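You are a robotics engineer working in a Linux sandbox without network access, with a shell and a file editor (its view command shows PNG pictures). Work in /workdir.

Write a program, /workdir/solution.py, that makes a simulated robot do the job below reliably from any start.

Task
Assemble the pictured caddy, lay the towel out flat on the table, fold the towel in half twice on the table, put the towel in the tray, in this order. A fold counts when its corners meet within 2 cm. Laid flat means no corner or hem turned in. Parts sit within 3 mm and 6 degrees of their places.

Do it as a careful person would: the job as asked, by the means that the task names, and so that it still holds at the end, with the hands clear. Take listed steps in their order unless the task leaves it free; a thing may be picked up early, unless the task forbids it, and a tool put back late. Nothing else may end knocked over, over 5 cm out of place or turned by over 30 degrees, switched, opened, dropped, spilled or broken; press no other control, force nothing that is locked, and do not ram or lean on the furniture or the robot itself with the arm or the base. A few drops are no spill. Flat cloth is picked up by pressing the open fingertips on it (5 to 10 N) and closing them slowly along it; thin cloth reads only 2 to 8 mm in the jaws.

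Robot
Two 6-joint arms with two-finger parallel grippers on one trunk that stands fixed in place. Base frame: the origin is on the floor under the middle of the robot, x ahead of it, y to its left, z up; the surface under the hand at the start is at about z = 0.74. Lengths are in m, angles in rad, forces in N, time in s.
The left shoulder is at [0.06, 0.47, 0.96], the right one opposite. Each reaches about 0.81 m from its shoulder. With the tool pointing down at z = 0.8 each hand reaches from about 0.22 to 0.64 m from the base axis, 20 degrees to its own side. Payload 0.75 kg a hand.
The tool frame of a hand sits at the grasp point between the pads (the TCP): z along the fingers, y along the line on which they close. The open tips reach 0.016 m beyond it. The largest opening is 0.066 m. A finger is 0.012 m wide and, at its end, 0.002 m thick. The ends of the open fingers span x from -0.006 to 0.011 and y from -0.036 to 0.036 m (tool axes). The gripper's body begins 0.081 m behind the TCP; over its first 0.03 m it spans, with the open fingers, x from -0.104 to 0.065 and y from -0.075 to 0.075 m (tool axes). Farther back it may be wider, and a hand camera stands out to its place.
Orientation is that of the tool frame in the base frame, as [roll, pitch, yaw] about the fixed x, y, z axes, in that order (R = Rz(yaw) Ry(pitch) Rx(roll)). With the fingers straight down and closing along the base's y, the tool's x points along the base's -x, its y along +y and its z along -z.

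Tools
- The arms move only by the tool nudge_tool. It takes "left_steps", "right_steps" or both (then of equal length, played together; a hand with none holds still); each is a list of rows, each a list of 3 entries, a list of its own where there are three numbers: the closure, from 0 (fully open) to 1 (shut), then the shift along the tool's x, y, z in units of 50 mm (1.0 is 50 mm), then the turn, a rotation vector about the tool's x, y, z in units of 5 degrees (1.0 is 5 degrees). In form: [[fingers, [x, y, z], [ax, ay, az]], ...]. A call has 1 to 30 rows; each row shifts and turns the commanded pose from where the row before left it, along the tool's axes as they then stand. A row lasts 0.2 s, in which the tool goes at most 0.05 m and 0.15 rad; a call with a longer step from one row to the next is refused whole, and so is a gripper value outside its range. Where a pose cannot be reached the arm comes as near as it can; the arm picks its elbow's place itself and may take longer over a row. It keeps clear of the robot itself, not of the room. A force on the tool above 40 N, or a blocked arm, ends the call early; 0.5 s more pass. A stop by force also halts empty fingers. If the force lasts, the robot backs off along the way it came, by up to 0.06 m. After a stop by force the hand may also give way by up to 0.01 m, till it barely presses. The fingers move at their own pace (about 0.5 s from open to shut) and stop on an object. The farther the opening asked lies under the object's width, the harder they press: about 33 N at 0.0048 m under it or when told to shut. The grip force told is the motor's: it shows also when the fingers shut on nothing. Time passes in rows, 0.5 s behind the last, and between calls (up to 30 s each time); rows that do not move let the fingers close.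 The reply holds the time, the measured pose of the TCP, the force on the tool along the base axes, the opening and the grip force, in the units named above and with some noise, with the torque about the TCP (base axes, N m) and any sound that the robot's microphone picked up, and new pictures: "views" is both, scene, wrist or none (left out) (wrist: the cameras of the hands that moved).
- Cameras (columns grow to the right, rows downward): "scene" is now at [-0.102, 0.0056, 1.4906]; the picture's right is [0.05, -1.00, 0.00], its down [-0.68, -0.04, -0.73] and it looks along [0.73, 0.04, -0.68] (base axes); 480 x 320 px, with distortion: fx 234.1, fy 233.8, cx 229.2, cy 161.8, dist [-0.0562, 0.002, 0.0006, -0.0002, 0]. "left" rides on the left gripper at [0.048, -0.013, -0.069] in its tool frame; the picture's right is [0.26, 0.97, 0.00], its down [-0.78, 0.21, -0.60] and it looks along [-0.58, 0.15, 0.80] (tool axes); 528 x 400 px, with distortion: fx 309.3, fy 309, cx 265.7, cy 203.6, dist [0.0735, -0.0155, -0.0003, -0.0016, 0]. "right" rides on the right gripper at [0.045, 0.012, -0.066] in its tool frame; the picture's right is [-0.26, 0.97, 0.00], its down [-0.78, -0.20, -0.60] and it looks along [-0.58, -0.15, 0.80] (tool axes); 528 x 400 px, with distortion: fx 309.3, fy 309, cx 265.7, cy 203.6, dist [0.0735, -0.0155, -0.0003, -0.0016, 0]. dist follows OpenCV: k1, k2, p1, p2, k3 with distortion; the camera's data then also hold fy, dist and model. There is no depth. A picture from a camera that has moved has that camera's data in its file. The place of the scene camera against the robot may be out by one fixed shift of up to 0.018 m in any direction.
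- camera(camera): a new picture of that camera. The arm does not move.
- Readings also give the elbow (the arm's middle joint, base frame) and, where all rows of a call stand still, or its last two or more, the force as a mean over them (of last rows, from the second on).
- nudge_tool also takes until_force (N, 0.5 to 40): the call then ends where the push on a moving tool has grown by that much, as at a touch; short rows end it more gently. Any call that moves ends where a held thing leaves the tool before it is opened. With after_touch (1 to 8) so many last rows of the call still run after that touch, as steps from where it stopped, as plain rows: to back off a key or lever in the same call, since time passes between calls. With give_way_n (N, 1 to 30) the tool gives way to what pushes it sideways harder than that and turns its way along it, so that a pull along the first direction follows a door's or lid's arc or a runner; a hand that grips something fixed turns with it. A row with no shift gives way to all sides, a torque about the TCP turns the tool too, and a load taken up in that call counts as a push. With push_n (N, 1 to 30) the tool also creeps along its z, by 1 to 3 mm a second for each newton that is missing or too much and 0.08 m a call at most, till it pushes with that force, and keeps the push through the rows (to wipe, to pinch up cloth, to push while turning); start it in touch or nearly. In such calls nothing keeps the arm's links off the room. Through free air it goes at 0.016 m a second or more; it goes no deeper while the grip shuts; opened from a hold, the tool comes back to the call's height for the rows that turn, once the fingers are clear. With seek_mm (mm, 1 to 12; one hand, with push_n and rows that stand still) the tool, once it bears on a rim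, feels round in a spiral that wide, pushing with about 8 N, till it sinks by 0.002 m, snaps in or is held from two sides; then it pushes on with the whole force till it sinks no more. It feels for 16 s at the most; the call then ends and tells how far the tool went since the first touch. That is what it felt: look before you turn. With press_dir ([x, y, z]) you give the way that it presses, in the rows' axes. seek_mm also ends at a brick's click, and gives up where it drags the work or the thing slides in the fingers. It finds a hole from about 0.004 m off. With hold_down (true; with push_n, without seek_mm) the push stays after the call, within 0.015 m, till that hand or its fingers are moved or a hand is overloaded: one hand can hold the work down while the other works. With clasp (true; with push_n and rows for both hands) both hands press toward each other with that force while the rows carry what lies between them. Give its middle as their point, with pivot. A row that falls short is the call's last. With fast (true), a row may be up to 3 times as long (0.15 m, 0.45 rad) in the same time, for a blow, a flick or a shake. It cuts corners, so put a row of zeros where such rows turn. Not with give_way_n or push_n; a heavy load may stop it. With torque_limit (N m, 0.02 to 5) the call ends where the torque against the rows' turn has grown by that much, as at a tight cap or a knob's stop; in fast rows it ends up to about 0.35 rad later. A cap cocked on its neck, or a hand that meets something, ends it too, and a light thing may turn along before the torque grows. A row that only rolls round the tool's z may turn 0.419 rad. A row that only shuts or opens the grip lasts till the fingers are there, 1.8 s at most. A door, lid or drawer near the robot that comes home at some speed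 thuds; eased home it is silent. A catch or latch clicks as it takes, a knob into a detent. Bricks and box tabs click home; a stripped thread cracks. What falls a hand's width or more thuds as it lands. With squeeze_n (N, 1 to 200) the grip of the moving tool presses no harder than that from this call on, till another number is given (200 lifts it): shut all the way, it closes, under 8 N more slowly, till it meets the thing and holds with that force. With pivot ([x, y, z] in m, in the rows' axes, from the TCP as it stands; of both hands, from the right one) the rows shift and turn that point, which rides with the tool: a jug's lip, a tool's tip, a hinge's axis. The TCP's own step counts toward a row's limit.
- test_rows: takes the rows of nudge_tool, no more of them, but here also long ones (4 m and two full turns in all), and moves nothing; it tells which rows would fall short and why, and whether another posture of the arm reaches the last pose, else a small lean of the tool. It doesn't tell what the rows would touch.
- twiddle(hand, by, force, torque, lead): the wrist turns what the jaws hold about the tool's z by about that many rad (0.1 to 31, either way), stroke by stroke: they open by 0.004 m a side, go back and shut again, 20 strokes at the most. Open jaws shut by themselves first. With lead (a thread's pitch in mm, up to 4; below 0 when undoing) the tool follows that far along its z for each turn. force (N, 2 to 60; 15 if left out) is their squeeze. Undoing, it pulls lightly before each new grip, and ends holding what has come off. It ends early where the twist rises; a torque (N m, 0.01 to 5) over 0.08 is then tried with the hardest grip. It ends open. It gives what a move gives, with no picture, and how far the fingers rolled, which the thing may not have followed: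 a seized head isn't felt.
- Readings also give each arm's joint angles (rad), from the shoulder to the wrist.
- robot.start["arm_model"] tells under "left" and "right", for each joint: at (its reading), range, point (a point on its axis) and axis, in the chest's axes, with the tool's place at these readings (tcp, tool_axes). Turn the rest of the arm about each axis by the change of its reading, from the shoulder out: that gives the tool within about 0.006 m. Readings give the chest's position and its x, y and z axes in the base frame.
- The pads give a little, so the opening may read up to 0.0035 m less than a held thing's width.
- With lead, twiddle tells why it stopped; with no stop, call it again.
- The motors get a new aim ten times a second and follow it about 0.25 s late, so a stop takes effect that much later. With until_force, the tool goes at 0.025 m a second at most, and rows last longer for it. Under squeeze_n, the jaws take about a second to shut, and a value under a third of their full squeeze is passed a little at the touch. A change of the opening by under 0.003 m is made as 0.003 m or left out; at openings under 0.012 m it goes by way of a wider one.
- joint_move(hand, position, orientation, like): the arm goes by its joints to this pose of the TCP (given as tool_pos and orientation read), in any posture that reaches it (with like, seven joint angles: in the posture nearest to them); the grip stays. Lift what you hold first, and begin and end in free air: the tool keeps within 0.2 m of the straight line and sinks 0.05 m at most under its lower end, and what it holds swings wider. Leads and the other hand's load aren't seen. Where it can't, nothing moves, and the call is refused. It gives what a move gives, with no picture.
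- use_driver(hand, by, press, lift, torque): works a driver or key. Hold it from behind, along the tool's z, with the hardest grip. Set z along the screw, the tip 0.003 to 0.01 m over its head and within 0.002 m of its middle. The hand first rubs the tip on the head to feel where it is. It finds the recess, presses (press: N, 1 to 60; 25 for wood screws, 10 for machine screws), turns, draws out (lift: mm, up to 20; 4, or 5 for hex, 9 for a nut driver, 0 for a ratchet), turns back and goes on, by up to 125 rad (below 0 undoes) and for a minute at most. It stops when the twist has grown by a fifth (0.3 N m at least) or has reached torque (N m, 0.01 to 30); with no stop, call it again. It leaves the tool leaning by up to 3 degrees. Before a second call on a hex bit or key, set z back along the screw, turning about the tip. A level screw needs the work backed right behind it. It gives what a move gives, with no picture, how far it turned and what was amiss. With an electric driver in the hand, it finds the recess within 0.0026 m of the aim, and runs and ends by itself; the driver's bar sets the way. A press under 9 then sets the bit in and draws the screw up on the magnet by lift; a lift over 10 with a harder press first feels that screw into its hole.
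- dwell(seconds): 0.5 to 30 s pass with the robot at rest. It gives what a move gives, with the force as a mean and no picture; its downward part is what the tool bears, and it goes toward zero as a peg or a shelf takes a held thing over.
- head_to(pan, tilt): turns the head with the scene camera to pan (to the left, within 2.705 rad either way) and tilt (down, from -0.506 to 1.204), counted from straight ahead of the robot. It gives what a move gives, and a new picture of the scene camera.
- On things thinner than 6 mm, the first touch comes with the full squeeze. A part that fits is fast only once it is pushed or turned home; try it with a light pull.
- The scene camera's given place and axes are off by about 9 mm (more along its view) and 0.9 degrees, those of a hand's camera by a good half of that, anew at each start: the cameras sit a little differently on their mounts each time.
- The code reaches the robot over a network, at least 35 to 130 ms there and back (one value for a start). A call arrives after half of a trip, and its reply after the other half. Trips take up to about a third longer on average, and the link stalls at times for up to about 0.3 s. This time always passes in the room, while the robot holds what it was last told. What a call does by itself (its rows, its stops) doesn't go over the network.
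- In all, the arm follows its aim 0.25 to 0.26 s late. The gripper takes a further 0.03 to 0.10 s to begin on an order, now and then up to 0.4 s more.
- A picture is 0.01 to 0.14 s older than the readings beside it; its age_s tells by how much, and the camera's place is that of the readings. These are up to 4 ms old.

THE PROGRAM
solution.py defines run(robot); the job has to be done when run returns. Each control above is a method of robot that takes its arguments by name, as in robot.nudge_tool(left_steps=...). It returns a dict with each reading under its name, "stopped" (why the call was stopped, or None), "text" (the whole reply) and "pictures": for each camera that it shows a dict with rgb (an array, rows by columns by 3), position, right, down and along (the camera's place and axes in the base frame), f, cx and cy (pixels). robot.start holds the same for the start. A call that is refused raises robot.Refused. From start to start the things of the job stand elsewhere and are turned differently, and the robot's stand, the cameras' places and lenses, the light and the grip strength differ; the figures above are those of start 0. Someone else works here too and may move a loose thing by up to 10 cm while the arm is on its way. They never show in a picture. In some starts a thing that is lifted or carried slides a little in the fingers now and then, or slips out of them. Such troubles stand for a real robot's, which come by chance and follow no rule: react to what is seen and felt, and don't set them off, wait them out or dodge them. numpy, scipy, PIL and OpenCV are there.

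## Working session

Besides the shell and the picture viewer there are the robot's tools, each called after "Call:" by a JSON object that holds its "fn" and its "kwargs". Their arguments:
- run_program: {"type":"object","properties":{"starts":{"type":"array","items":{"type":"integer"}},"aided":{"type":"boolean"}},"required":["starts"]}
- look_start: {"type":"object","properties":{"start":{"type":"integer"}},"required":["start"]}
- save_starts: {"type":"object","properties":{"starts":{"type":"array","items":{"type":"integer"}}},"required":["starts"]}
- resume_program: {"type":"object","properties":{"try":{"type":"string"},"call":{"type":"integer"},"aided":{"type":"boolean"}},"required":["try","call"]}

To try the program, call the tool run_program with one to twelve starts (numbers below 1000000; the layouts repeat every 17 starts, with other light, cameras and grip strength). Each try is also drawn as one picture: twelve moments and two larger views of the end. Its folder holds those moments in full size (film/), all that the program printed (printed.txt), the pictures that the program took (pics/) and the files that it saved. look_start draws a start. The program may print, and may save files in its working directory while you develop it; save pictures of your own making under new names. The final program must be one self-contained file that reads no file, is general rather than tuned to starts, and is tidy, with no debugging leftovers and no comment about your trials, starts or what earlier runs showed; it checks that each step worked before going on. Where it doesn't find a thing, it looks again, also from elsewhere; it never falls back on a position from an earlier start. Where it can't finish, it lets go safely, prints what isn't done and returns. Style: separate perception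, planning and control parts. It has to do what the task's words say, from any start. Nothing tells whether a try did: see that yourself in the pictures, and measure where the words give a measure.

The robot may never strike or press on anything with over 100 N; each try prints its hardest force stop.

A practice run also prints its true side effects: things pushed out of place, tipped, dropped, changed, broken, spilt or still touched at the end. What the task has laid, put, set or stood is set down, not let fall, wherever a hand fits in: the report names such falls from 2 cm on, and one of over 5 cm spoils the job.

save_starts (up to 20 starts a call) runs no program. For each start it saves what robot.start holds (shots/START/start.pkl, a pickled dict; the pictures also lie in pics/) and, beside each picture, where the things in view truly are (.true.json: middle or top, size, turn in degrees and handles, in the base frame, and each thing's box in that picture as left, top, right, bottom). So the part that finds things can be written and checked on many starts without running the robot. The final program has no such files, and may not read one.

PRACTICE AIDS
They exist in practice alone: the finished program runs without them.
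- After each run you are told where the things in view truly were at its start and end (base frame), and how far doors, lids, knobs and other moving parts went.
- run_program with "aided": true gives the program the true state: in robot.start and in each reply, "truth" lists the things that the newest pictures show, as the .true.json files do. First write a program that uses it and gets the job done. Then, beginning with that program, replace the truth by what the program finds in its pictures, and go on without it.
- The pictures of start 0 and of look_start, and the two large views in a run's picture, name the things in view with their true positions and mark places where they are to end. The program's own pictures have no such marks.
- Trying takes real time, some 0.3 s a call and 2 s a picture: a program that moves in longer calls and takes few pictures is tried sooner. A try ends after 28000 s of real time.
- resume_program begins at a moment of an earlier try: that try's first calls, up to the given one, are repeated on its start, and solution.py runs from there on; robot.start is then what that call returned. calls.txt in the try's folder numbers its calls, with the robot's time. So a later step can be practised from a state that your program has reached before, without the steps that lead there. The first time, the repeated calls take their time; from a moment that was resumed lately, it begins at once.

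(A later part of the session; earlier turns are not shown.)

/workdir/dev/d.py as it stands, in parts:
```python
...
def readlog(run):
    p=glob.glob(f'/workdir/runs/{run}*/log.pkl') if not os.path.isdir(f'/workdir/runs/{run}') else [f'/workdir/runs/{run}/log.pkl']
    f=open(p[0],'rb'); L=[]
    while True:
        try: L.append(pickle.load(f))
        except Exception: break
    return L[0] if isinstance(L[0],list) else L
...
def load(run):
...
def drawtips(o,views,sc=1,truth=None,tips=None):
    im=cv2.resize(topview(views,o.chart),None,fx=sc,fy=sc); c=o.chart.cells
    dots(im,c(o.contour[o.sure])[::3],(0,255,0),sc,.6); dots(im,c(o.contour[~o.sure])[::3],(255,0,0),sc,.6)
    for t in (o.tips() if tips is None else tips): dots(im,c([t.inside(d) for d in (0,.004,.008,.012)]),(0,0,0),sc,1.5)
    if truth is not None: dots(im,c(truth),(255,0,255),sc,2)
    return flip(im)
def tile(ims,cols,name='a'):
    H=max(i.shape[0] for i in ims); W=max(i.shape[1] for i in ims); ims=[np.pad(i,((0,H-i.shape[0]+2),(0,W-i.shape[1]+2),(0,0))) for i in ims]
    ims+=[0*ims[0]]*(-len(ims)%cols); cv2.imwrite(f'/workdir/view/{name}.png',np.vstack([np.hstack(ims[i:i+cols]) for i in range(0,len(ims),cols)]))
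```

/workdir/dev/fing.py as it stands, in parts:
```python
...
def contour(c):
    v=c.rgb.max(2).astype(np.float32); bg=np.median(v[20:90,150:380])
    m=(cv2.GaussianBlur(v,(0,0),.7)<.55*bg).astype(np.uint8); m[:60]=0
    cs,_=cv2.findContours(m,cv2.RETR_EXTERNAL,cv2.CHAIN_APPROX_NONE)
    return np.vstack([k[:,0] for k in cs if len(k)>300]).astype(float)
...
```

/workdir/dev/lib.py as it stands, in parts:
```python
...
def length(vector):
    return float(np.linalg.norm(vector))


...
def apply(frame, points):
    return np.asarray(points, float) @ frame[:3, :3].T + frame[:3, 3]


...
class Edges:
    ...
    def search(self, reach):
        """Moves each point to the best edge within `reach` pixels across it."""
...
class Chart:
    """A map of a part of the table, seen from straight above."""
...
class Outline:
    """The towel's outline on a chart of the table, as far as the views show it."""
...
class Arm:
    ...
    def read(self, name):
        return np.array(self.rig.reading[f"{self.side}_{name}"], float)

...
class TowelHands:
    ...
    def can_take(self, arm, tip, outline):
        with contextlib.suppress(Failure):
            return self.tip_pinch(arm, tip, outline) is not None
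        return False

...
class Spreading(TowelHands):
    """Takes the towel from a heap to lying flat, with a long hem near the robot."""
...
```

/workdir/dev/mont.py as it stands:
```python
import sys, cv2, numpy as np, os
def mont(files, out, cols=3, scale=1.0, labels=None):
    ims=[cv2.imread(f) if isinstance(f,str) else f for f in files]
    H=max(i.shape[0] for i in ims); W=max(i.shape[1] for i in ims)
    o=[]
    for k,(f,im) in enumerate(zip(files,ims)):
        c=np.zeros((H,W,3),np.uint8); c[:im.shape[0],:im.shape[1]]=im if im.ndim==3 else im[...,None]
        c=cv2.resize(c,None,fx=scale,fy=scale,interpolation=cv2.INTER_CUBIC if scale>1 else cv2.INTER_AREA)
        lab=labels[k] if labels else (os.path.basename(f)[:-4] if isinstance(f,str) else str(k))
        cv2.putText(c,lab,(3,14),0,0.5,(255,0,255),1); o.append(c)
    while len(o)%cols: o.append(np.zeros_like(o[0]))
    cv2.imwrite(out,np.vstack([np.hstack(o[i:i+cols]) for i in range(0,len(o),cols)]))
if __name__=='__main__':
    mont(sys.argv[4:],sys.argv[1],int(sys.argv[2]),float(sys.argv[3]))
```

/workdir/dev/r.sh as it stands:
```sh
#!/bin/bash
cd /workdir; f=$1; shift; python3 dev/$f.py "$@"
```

View /workdir/view/a.png

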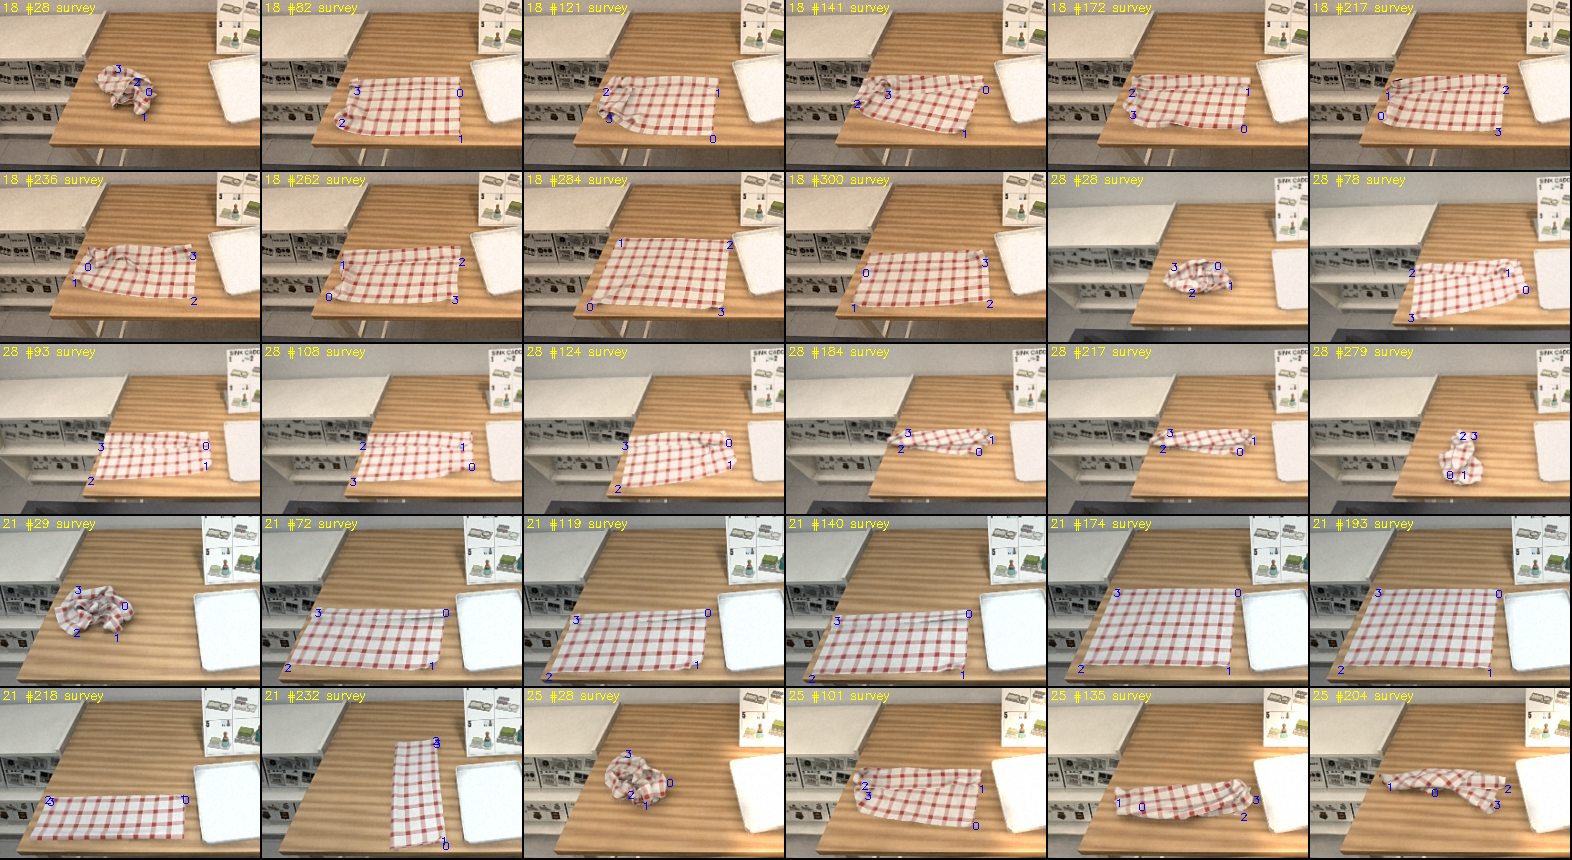

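```bash
cd /workdir; for s in 18 25 28 19 23; do echo == $s; awk '/^FLAT/{exit} /^  pinch/{ if ($0 !~ /w 0.000/) {sub(/.* # /,""); sub(/ 1 at.*lean/," lean"); sub(/ w [0-9.]*/,""); print "   p",$0} } /^MOVE|^  tail|^  peak|^  left peak|^  free|^RETRY/{print substr($0,1,60)} /^diagonal/{sub(/open.*/,""); print}' runs/048_start$s/notes.txt | head -$([ $s = 19 -o $s = 23 ] && echo 10 || echo 30) | tr '\n' ';' | sed 's/   */ /g; s/, /,/g'; echo; done
```

```text
== 18
 free [670,403] 101 1.2; p 42 l lean 20 c 3 [-2,3,0] []; tail [113,70] dist 242 angle 109; p 54 r lean 37 c 1 [-13,-12,4] [[39,19,6]]; p 61 r lean 34 c 1 [-8,-14,22] [[36,44,7]];diagonal # 64 t 168 [[376,162,1],[567,-22,117],[441,321,1],[570,476,91]] ; peak [373,165] 88; p 75 r lean 49 c 0 [-2,-14,9] [];MOVE turn 389; p 90 l lean 2 c 2 [0,51,2] []; p 114 r lean 3 c 1 [1,-1,10] [];MOVE turn 414; p 133 l lean 2 c 3 [-32,-31,-6] []; p 134 r lean 14 c 0 [-1,-10,1] [];MOVE turn 415; p 153 l lean 2 c 2 [7,24,-13] []; p 154 r lean 29 c 1 [-12,-33,-4] []; p 165 l lean 2 c 2 [10,37,-12] [];MOVE turn 391; free [599,28] 92 0.6; p 184 l lean 37 c 1 [-45,-5,-1] []; tail [79,106] dist 273 angle 127; p 197 r lean 46 c 3 [14,-58,10] [];diagonal # 200 t 466 [[461,301,2],[541,481,109],[395,127,1],[597,-24,108]] ; left peak on top # 200 False; peak [394,130] 88; p 210 r lean 40 c 2 [2,0,3] [];MOVE turn 406; p 228 l lean 2 c 0 [22,32,-6] []; p 229 r lean 17 c 3 [1,-6,2] [];
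== 25
 free [417,267] 124 0.8; p 41 l lean 2 c 1 [-1,-1,36] []; tail [315,111] dist 35 angle 101; p 57 l lean 12 c 3 [-1,-15,5] [[-8,46,-4]]; tail [124,55] dist 234 angle 89; p 70 r lean 29 c 0 [-1,6,-5] [];diagonal # 73 t 197 [[532,-5,84],[323,146,1],[525,520,78],[472,372,10]] ; peak [321,151] 94; p 85 r lean 34 c 1 [39,-17,-6] []; p 94 r lean 40 c 1 [-11,-11,-6] [];MOVE turn 411; free [581,44] 91 0.6; p 113 l lean 40 c 1 [-74,-10,0] []; tail [118,26] dist 252 angle 143; p 126 r lean 26 c 2 [28,53,-7] [];diagonal # 129 t 331 [[434,394,1],[517,496,42],[480,73,1],[488,6,76]] ;RETRY # 129 the towel did not open along its diagonal <- lay; free [375,53] 108 1.1; p 147 l lean 2 c 2 [3,-3,3] [[20,-56,-9]]; tail [219,78] dist 136 angle 105; p 161 l lean 2 c 1 [-18,33,-6] [[39,3,9]]; tail [121,20] dist 250 angle 103; p 173 r lean 23 c 3 [-7,10,-3] [];diagonal # 176 t 460 [[394,388,1],[541,505,73],[362,122,11],[525,3,88]] ; peak [368,124] 94; p 190 r lean 34 c 2 [34,-26,5] []; p 197 r lean 40 c 2 [0,6,0] [];MOVE turn 414; free [386,87] 78 0.9; p 216 l lean 2 c 3 [14,-38,6] [];
== 28
 free [529,386] 77 0.7; p 40 l lean 2 c 3 [0,0,-1] []; tail [83,86] dist 269 angle 87; p 51 r lean 20 c 1 [11,-24,1] []; p 59 r lean 17 c 1 [5,-28,2] [];diagonal # 62 t 180 [[476,48,1],[505,-27,47],[331,325,1],[536,456,91]] ; left peak on top # 62 True; peak [332,332] 94; p 71 l lean 2 c 2 [-5,5,-2] [];MOVE turn 420; p 85 l lean 2 c 3 [0,-1,23] []; p 86 r lean 2 c 0 [1,1,1] [];MOVE turn 431; p 100 l lean 2 c 2 [0,14,1] []; p 101 r lean 3 c 1 [1,9,5] [];MOVE turn 431; p 116 l lean 2 c 3 [-1,11,7] []; p 117 r lean 3 c 0 [3,0,13] [];MOVE turn 431; free [586,47] 88 0.3; p 137 l lean 43 c 0 [-43,-34,-7] []; tail [158,72] dist 197 angle 111; p 151 l lean 2 c 3 [32,20,-12] [[-1,49,-12]]; tail [111,87] dist 241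 angle 102; p 163 r lean 32 c 1 [4,-15,17] [];diagonal # 166 t 424 [[499,35,3],[532,-42,116],[449,332,12],[543,395,79]] ; peak [462,342] 102; p 176 l lean 2 c 3 [31,-36,-6] [];MOVE turn 420; free [562,16] 102 2.8;
== 19
 free [559,453] 73 1.0; p 41 l lean 2 c 3 [15,-11,5] []; tail [96,28] dist 268 angle 94; p 52 r lean 2 c 1 [4,-5,17] [];diagonal # 55 t 159 [[484,31,13],[521,-60,107],[361,315,1],[521,418,93]] ; peak [361,314] 92; p 65 l lean 2 c 2 [-2,-2,7] [];MOVE turn 420; p 82 l lean 3 c 3 [4,18,26] []; p 83 r lean 2 c 0 [7,-4,-10] [];
== 23
 free [614,394] 88 0.6; p 40 l lean 5 c 3 [-1,-4,1] []; tail [119,-10] dist 265 angle 87; p 51 r lean 5 c 1 [0,-2,15] [];diagonal # 54 t 163 [[279,86,2],[519,-55,112],[362,315,1],[524,435,94]] ; peak [278,89] 89; p 64 r lean 10 c 0 [0,8,3] []; p 73 r lean 10 c 0 [-1,-2,6] [];MOVE turn 420; p 86 l lean 15 c 2 [-11,9,-8] [];
```

```bash
cd /workdir; dev/r.sh t52 048 '^diagonal' 1 6
```

```text
(no output)
```

View /workdir/view/a.png

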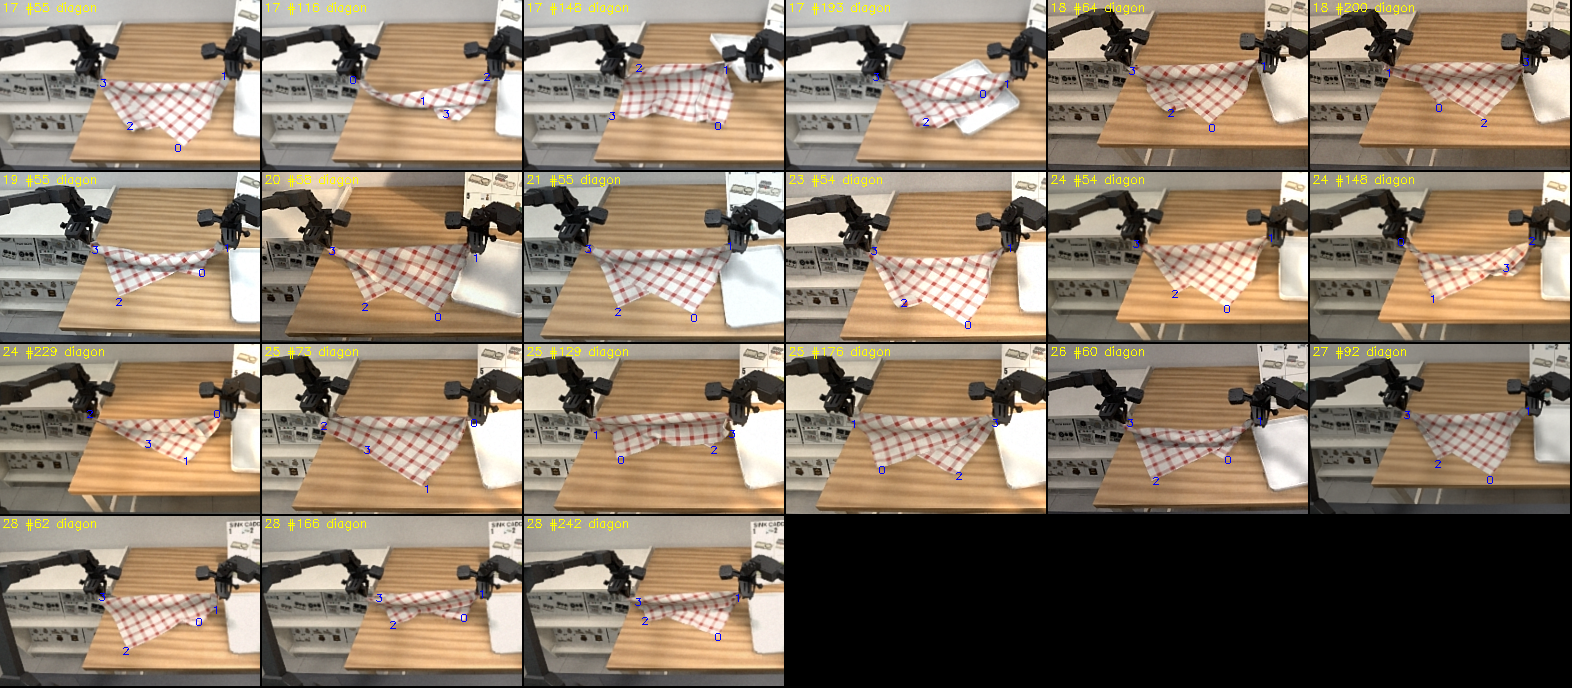

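```bash
cd /workdir; for s in 21 23 26; do grep -A12 "^FLAT" runs/048_start$s/notes.txt | grep -E "pinch|before|tips|survey" | cut -c1-150; done; dev/r.sh t62 048_start21,048_start23,048_start26 '^HALF' 1 3; cat dev/ex.py
```

```text
  pinch # 203 l 1 at [294, 529] ax -1 lean 3 w 0.0018 c 2 [0, 22, 15] []
  pinch # 204 r 1 at [289, 102] ax 179 lean 14 w 0.0018 c 1 [-1, -1, 3] []
  before wipe # 212 t 487 [[452, 81, 1], [432, 93, 18], [423, 556, 24], [441, 547, 1]] open 0.52 top 0.776
   tips [[424, 533, 9], [432, 94, 14]]
survey # 218 t 499 [[452, 81, 1], [446, 92, 12], [439, 553, 15], [442, 547, 1]] open 0.52 top 0.755
survey # 232 t 549 [[278, 76, 1], [289, 84, 12], [741, 147, 14], [739, 145, 1]] open 0.52 top 0.754
  pinch # 109 l 1 at [293, 438] ax 2 lean 12 w 0.0018 c 2 [-3, 16, 15] []
  pinch # 110 r 1 at [296, 9] ax -178 lean 5 w 0.0015 c 1 [-3, -10, 13] []
  before wipe # 118 t 290 [[459, -4, 1], [440, -5, 25], [411, 468, 19], [434, 462, 1]] open 0.5 top 0.773
   tips [[414, 451, 8], [439, 8, 12]]
survey # 123 t 302 [[459, -4, 1], [456, -2, 7], [439, 464, 13], [432, 466, 1]] open 0.51 top 0.756
survey # 137 t 340 [[289, 73, 1], [291, 77, 7], [739, 146, 11], [745, 163, 1]] open 0.51 top 0.759
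  pinch # 114 l 1 at [297, 493] ax 2 lean 15 w 0.0019 c 3 [-1, 3, 18] []
  pinch # 115 r 1 at [299, 61] ax -178 lean 5 w 0.0016 c 0 [0, -16, 12] []
  before wipe # 123 t 301 [[437, 39, 19], [456, 42, 3], [452, 516, 1], [434, 508, 23]] open 0.49 top 0.773
   tips [[434, 499, 9], [437, 58, 12]]
survey # 129 t 314 [[454, 45, 5], [456, 42, 3], [452, 515, 1], [452, 509, 3]] open 0.49 top 0.773
survey # 142 t 358 [[299, 72, 4], [300, 67, 3], [747, 120, 1], [741, 120, 3]] open 0.5 top 0.757
  pinch # 152 l 2 at [278, 222] ax 164 lean 6 w 0.0027 c 0 [28, -143, 7] []
  pinch # 153 r 2 at [303, 92] ax -170 lean 32 w 0.0024 c 0 [0, -17, 10] [[3, -20, 2]]
def tc(w): w.rig.look(); return apply(w.toMine,w.rig.robot.truth['towel']['own_corners'])
def slide(rig,moves,z,press=0,speed=.04):
    ms=[]; P={}
    for a,(p,q,ax) in moves.items():
        P[a]=T=pinch_pose(a.model,[(cost,p,way) for cost,way in swerves(ax,1.2)],TABLE+z)
        ms.append(a.plan().goto(shifted(T,.04*UP),opening=0.0).line(T,.05).wait(1,press=press).wait(1))
    rig.play(*ms)
    note('   down',[(mm(a.tips-[0,0,TABLE]),float(a.read('mean force')[2])) for a in moves])
    rig.play(*[a.plan().line(shifted(P[a],point(q-p,0)),speed) for a,(p,q,ax) in moves.items()])
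    note('   end',[(mm(a.tips-[0,0,TABLE]),float(a.read('ft_force')[2])) for a in moves])
    rig.play(*[a.plan().wait(1,press=0).shift(.06*UP,opening=.03) for a in moves])
def peek(a,target,off,roll=None):
    for r in ([roll] if roll is not None else [0,.5,-.5,1,-1,1.5,-1.5,2,-2]):
        T=gaze(a.camera.pose(),target+off,target,r)
        if comfortable(a.model.solve(T)): return a.rig.play(a.plan().goto(T,opening=a.opening and OPENING),look=True)[0]
    note('no peek')
```

View /workdir/view/a.png

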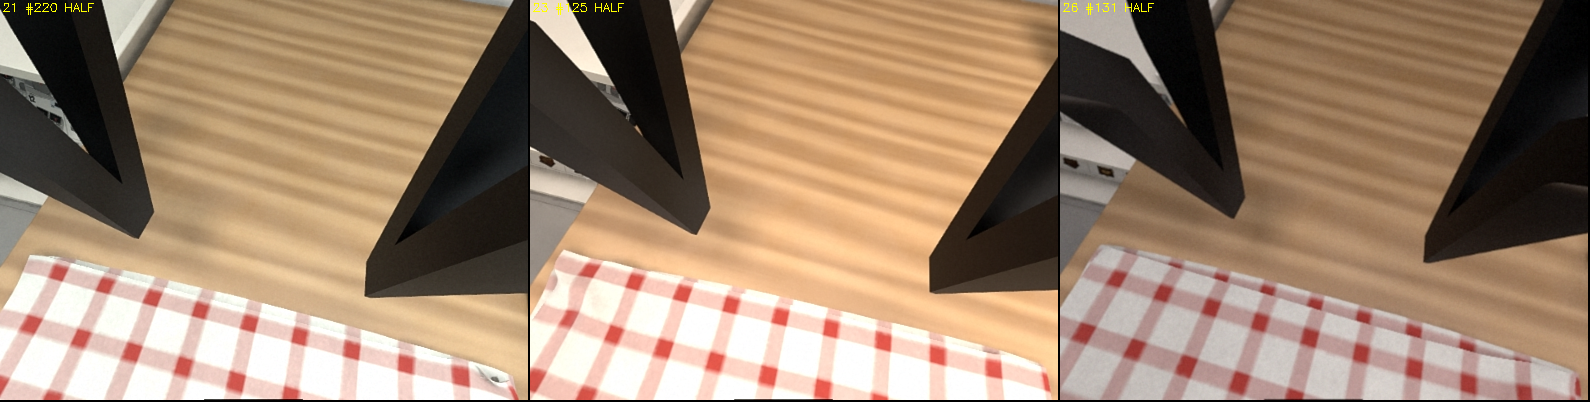

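```bash
cd /workdir; cat > dev/t68.py <<'E'
# first corner choice
from d import *
ims=[]
for run in sys.argv[1:]:
    rig,V,T=load(run); w=rig.w; S=Spreading(w); L=readlog(run)
    import re
    n=int(re.search(r'^survey # (\d+)',open(f'/workdir/runs/{run}/notes.txt').read(),re.M)[1])
    views=[v for v in V['scene'] if v.call>n][:1]+[v for v in V['left'] if v.call>n][:2]
    o=Outline(views,S.lane.chart,w); mid=o.contour.mean(0); c=apply(w.toMine,views[0].truth['towel']['own_corners'])
    tips=sorted(o.tips(0.04,2.6),key=lambda tip: abs(tip.angle-np.pi/2)+150*tip.roughness-6*length(tip.place-mid))
    print(run,'corners z',np.round((c[:,2]-.74)*1000),[(round(np.degrees(t.angle)),round(t.roughness*1000,1),round(length(t.place-mid)*1000),round(np.linalg.norm(c[:,:2]-t.place,axis=1).min()*1000),S.can_take(S.left,t,o)) for t in tips[:4]])
    o=Outline(views,Chart(mid-.19,mid+.19,.001),w); ims.append(drawtips(o,views,1,c[:,:2],tips[:3]))
tile(ims,4)
E
dev/r.sh t68 048_start22 048_start25 048_start27 048_start18 049_start12 049_start13 049_start14 049_start16 2>&1 | tail -20; ls runs | grep 049
```

```text
048_start22 corners z [ 4. 33. 57.  1.] [(101, np.float64(2.0), 133, 22, True), (98, np.float64(1.2), 94, 156, True), (61, np.float64(2.1), 165, 11, True), (124, np.float64(1.5), 112, 39, True)]
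048_start25 corners z [ 1. 34.  7.  1.] [(96, np.float64(0.6), 168, 4, True), (118, np.float64(1.0), 151, 29, True), (108, np.float64(1.9), 100, 35, True), (124, np.float64(1.1), 117, 11, True)]
048_start27 corners z [25.  1. 55.  4.] [(85, np.float64(0.5), 155, 97, True), (77, np.float64(0.9), 142, 14, True), (97, np.float64(2.2), 104, 85, True), (111, np.float64(1.6), 120, 14, True)]
048_start18 corners z [ 5.  1. 41.  1.] [(98, np.float64(0.8), 160, 7, True), (109, np.float64(1.1), 141, 20, True), (109, np.float64(1.6), 152, 12, True), (117, np.float64(0.5), 146, 121, True)]
Traceback (most recent call last):
  File "/workdir/dev/t68.py", line 5, in <module>
    rig,V,T=load(run); w=rig.w; S=Spreading(w); L=readlog(run)
            ~~~~^^^^^
  File "/workdir/dev/d.py", line 14, in load
    L=readlog(run); r=Rb(); r.start=L[0][2]; num=(run if 'start' in run else glob.glob(f'/workdir/runs/{run}*')[0]).split('start')[-1]; k0=f'/workdir/dev/cache/start_{num}.pkl'
  File "/workdir/dev/d.py", line 7, in readlog
    f=open(p[0],'rb'); L=[]
           ~^^^
IndexError: list index out of range
049_start17
049_start18
049_start19
049_start20
049_start21
049_start23
049_start24
049_start26
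049_start28
```

```bash
cd /workdir; ls dev/cache | grep -E '^h[0-9]+.pkl$' | tr '\n' ' '; ls runs | grep -E "^04[79]|^026" | tr '\n' ' '; dev/r.sh t68 048_start22 048_start25 048_start27 048_start18 048_start17 048_start19 048_start20 048_start21 2>&1 | sed 's/np.float64//g' | tail -4
```

```text
h0.pkl h1.pkl h10.pkl h11.pkl h12.pkl h13.pkl h14.pkl h15.pkl h16.pkl h17.pkl h18.pkl h19.pkl h2.pkl h20.pkl h21.pkl h22.pkl h23.pkl h24.pkl h25.pkl h26.pkl h27.pkl h28.pkl h3.pkl h4.pkl h5.pkl h6.pkl h7.pkl h8.pkl h9.pkl 026_start0 026_start1 026_start16 026_start2 026_start3 026_start4 026_start5 026_start8 047_start8 049_start17 049_start18 049_start19 049_start20 049_start21 049_start23 049_start24 049_start26 049_start28 048_start17 corners z [ 1. 12. 57.  1.] [(85, (0.3), 164, 22, True), (106, (2.0), 111, 103, True), (50, (1.7), 166, 16, True), (139, (0.6), 140, 34, True)]
048_start19 corners z [ 9.  2. 29.  1.] [(76, (0.7), 172, 7, True), (106, (0.9), 106, 53, True), (122, (0.5), 141, 85, True), (123, (1.0), 115, 80, True)]
048_start20 corners z [ 2. 29. 69.  1.] [(94, (0.7), 170, 2, True), (115, (0.7), 155, 60, True), (92, (2.8), 122, 54, True), (106, (2.3), 139, 16, True)]
048_start21 corners z [1. 1. 1. 1.] [(87, (0.5), 155, 6, True), (100, (0.5), 121, 30, True), (56, (0.9), 148, 16, True), (117, (0.6), 115, 88, True)]
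```

View /workdir/view/a.png

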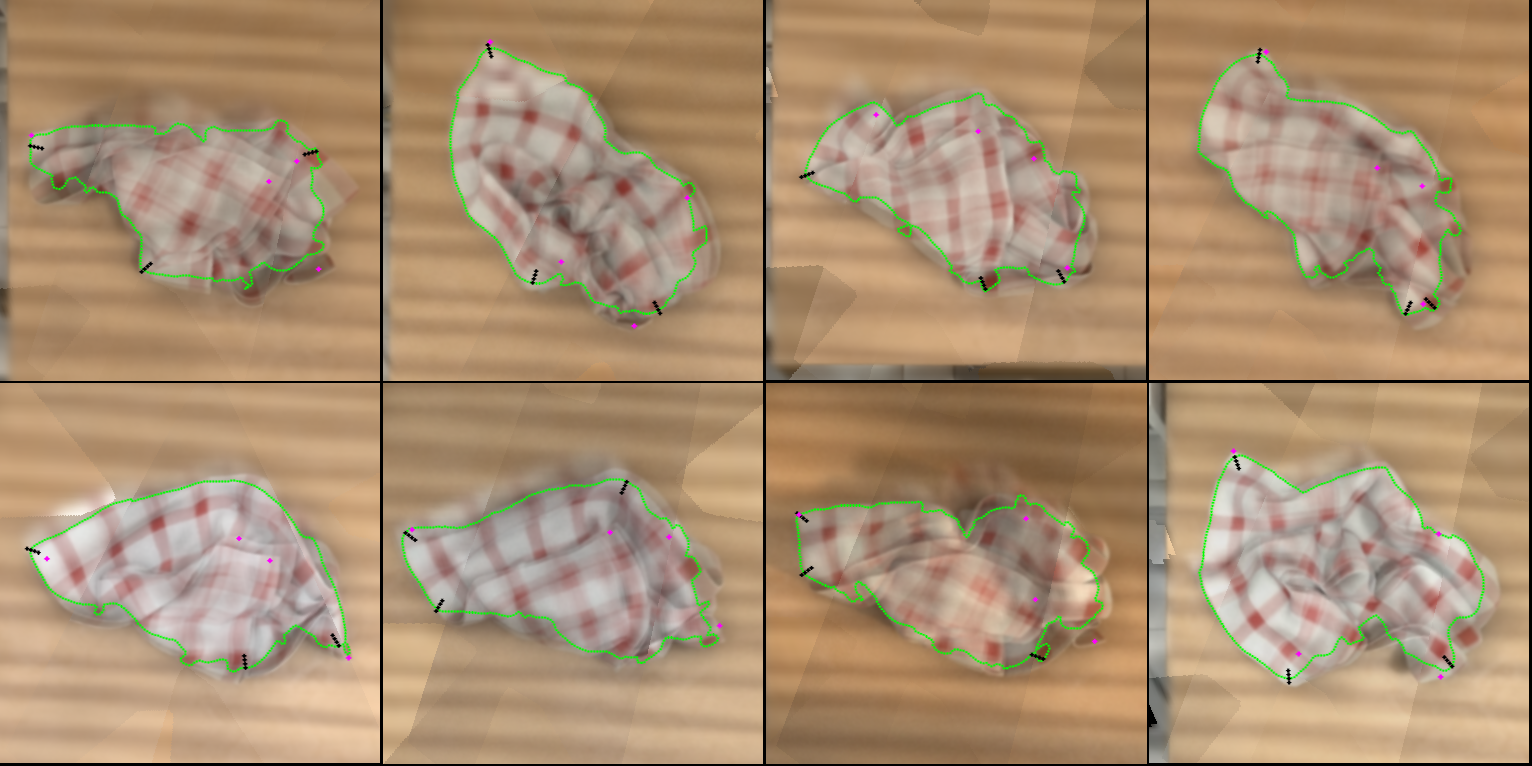

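```bash
cd /workdir; for s in 18 19 20 21 23 24 26 27; do awk -v s=$s '/^survey/{o=$0; sub(/.* t [0-9]* /,"",o); gsub(/, /,",",o)} /^  sheet/{ if ($NF>0.85) {gsub(/, /,","); print s,o,"|",$2,$6,$8,$10,$12} } /^FLAT/{print "   accepted"; exit}' runs/048_start$s/notes.txt; done; grep -n "def spot_tray" -B32 -A28 src/22_things.py; grep -n "^def fit\|^def scan\|^class Body" -A12 src/20_fit.py | head -70
```

```text
18 [[336,496,10],[663,485,1],[650,16,1],[325,45,1]] open 0.97 top 0.753 | [461,322,478,334] 16 [5,7,6,5] [88,90,93,122] 1.0
19 [[580,-40,2],[250,-21,1],[269,448,4],[602,426,1]] open 0.99 top 0.752 | [473,330,473,337] 8 [4,2,5,5] [99,92,97,105] 1.01
   accepted
20 [[626,93,1],[293,99,17],[281,558,1],[614,566,1]] open 0.99 top 0.757 | [469,334,478,328] 7 [6,1,5,10] [82,113,97,81] 1.03
20 [[614,87,1],[280,100,13],[282,563,2],[614,561,1]] open 0.99 top 0.753 | [471,328,482,335] 6 [3,5,5,10] [90,98,90,81] 1.03
20 [[302,104,8],[631,109,1],[580,579,1],[289,554,13]] open 0.94 top 0.76 | [468,331,472,314] 10 [7,2,3,2] [94,106,107,96] 0.99
   accepted
21 [[620,75,1],[286,88,6],[290,549,1],[616,543,1]] open 0.99 top 0.752 | [460,327,477,327] 6 [4,6,4,8] [93,88,98,86] 1.0
21 [[615,78,1],[280,90,5],[287,553,1],[616,547,1]] open 0.99 top 0.751 | [465,331,476,328] 6 [5,4,4,7] [87,95,99,92] 1.0
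   accepted
23 [[621,-7,1],[287,-2,4],[274,444,1],[602,461,1]] open 0.99 top 0.753 | [462,329,478,330] 6 [4,4,4,7] [106,95,95,89] 1.01
   accepted
24 [[651,-9,13],[326,2,1],[338,468,1],[602,452,10]] open 0.94 top 0.76 | [478,338,484,288] 22 [5,2,7,6] [93,101,89,90] 0.99
26 [[287,45,1],[620,38,3],[615,514,1],[290,502,12]] open 0.98 top 0.755 | [469,319,477,328] 9 [6,3,4,4] [97,81,93,98] 1.01
   accepted
27 [[615,32,1],[342,19,4],[328,481,8],[653,496,1]] open 0.94 top 0.762 | [462,310,481,323] 16 [5,5,4,8] [83,90,102,87] 0.98
   accepted
79-        if least:
80-            return values.min(0, where=seen, initial=1e6) * (count > 0), count
81-        return (values * seen).sum(0) / np.maximum(count, 1), count
82-
83-    def match(self, evidence, line, yaws, margin):
84-        """Where a footprint fits best, with evidence inside it and none in a margin round it.
85-        Returns the score (1 at best), the place and the yaw."""
86-        half = int((np.linalg.norm(line[:, :2], axis=1).max() + margin) / self.cell) + 2
87-        best = (-np.inf, None, None)
88-        for yaw in yaws:
89-            inside = np.zeros((2 * half + 1,) * 2, np.uint8)
90-            fill_hull(inside, (line @ rot_z(yaw).T)[:, 1::-1] / self.cell + half)
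91-            rim = grown(inside, round(margin / self.cell)) & (inside == 0)
92-            template = np.float32(inside / inside.sum() - rim / rim.sum()) / 2
93-            scores = cv2.filter2D(np.float32(evidence), -1, template, borderType=cv2.BORDER_CONSTANT)
94-            _, score, _, cell = cv2.minMaxLoc(scores)
95-            if score > best[0]:
96-                best = (score, self.places(cell), yaw)
97-        return best
98-
99-
100-def whiteness(view):
101-    """0 on the wood, 1 on white and grey things."""
102-    return np.clip(view.tones[..., :2] @ np.float32(WHITE) / np.dot(WHITE, WHITE), 0, 1)
103-
104-
105-def spot(views, chart, images, line, z, yaws, margin):
106-    """A first guess at a thing's place, from images that are 1 on it and 0 elsewhere."""
107-    share, count = chart.merge(views, images, z)
108-    return chart.match((2 * share - 1) * (count > 0), line, yaws, margin)
109-
110-
111:def spot_tray(views):
112-    chart = Chart((0.2, -0.7), (0.85, 0.35), 0.005)
113-    images = [view.likeness(WHITE, 0.11) > 0.5 for view in views]
114-    score, xy, yaw = spot(views, chart, images, outline(0.155, 0.12, 0), TABLE + 0.02,
115-                          np.radians(np.arange(-90, 90, 4)), 0.02)
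116-    if score < 0.4:
117-        raise Failure("the tray is not in view")
118-    return Body(TRAY, pose(rot_z(yaw), point(xy, TABLE)))
119-
120-
121-def spot_table_edges(views):
122-    """The near and the left edge of the table, as bodies whose x axis points off the table."""
123-    chart = Chart((0.1, -0.8), (0.75, 0.85), 0.004)
124-    share, count = chart.merge(views, [view.likeness(WOOD, 0.11) > 0.5 for view in views], TABLE)
125-    wood, seen = share > 0.5, count > 0
126-    near = np.argmin(np.cumsum(wood.sum(1) / np.maximum(seen.sum(1), 20) - 0.2))
127-    left = np.argmax(np.cumsum(wood[near:].sum(0) / np.maximum(seen[near:].sum(0), 20) - 0.2))
128-    x, y = chart.xy[near, left]
129-    return (Body(TABLE_EDGE, pose(rot_z(np.pi), (x, y - 1.04, TABLE)), (1e-5, 1e-5, 0.03, 0.03, 1e-5, 1e-6)),
130-            Body(TABLE_EDGE, pose(rot_z(np.pi / 2), (x + 0.04, y, TABLE)), (1e-5, 1e-5, 0.03, 1e-5, 0.03, 1e-6)))
131-
132-
133-def spot_leaflet(view):
134-    """The leaflet that leans behind the tray, by the wood beside and in front of it."""
135-    def border(gap):
136-        bottom = [[-gap, y, 0] if gap > 0 else [-0.45 * gap, y, -0.89 * gap] for y in np.linspace(-0.2, 0.2, 12)]
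137-        return bottom + [[0.45 * rise, side * (0.21 + gap), 0.89 * rise] for rise in np.linspace(0.01, 0.1, 6) for side in (1, -1)]
138-
139-    white, best = np.float32(whiteness(view)), (0.3, None)
177:class Body:
178-    """A shape at a pose, in the room or (held) in the frame of the tool that looks at it. The
179-    pose is uncertain by a turn round its middle and a shift, along the axes of that frame. Its
180-    `cargo` tells the poses on it of other shapes, which move with it."""
181-
182-    RESTING = (1e-5, 1e-5, 0.3, 0.03, 0.03, 1e-6)
183-    FREE = (0.1, 0.1, 0.1, 0.005, 0.005, 0.004)
184-
185-    def __init__(self, shape, origin, spread=RESTING, held=False, cargo=()):
186-        self.shape, self.origin, self.held, self.cargo = shape, origin, held, dict(cargo)
187-        self.error = Unknown(*spread)
188-        self.support, self.shown, self.clarity = 0.0, 0, 0.0
189-
--
367:def fit(views, bodies, reaches, others=(), calibrate=()):
368-    """Moves the bodies, and the unknowns in `calibrate`, till their edges lie on those in the
369-    views. Each body then tells how many points of its edges are `shown` in the views, and as
370-    `support` the share of them that was found there."""
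371-    unknowns = list(dict.fromkeys(body.error for body in bodies)) + list(calibrate)
372-    spread = np.concatenate([unknown.spread for unknown in unknowns])
373-    everything = list(bodies) + list(others)
374-    for reach in reaches:
375-        spacing = 5 if reach <= 6 else 9
376-        matches = [Edges(view, body, everything, spacing).search(reach) for view in views for body in bodies]
377-        useful = [edges for edges in matches if edges.weights.any()]
378-        if not useful:
379-            break
--
399:def scan(views, bodies, unknown, reach, others=()):
400-    """Tries many values for the six numbers of an unknown, and takes those at which the bodies'
401-    edges meet the most contrast, within `reach` pixels. Returns how much that stands out."""
402-    matches = [Edges(view, body, [*bodies, *others], 6) for view in views for body in bodies]
403-    matches = [edges for edges in matches if len(edges.points)]
404-    if not matches:
405-        return 0.0
406-    contrast = np.vstack([edges.contrast(np.arange(-reach - 0.5, reach + 0.6, 0.5)) for edges in matches])
407-    evidence = np.sqrt(np.clip(contrast / 0.08, 0, 1))
408-    evidence -= gaussian_filter1d(evidence, 10, axis=1)
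409-    slopes = np.float32(np.vstack([edges.slopes([unknown]) for edges in matches]) * unknown.spread)
410-    random, best, points = np.random.default_rng(0), np.zeros((1, 6)), np.arange(len(slopes))
411-    for scale, blur, count in ((1.0, 4, 1200), (0.4, 3, 600), (0.2, 2, 400), (0.08, 1, 300)):
```

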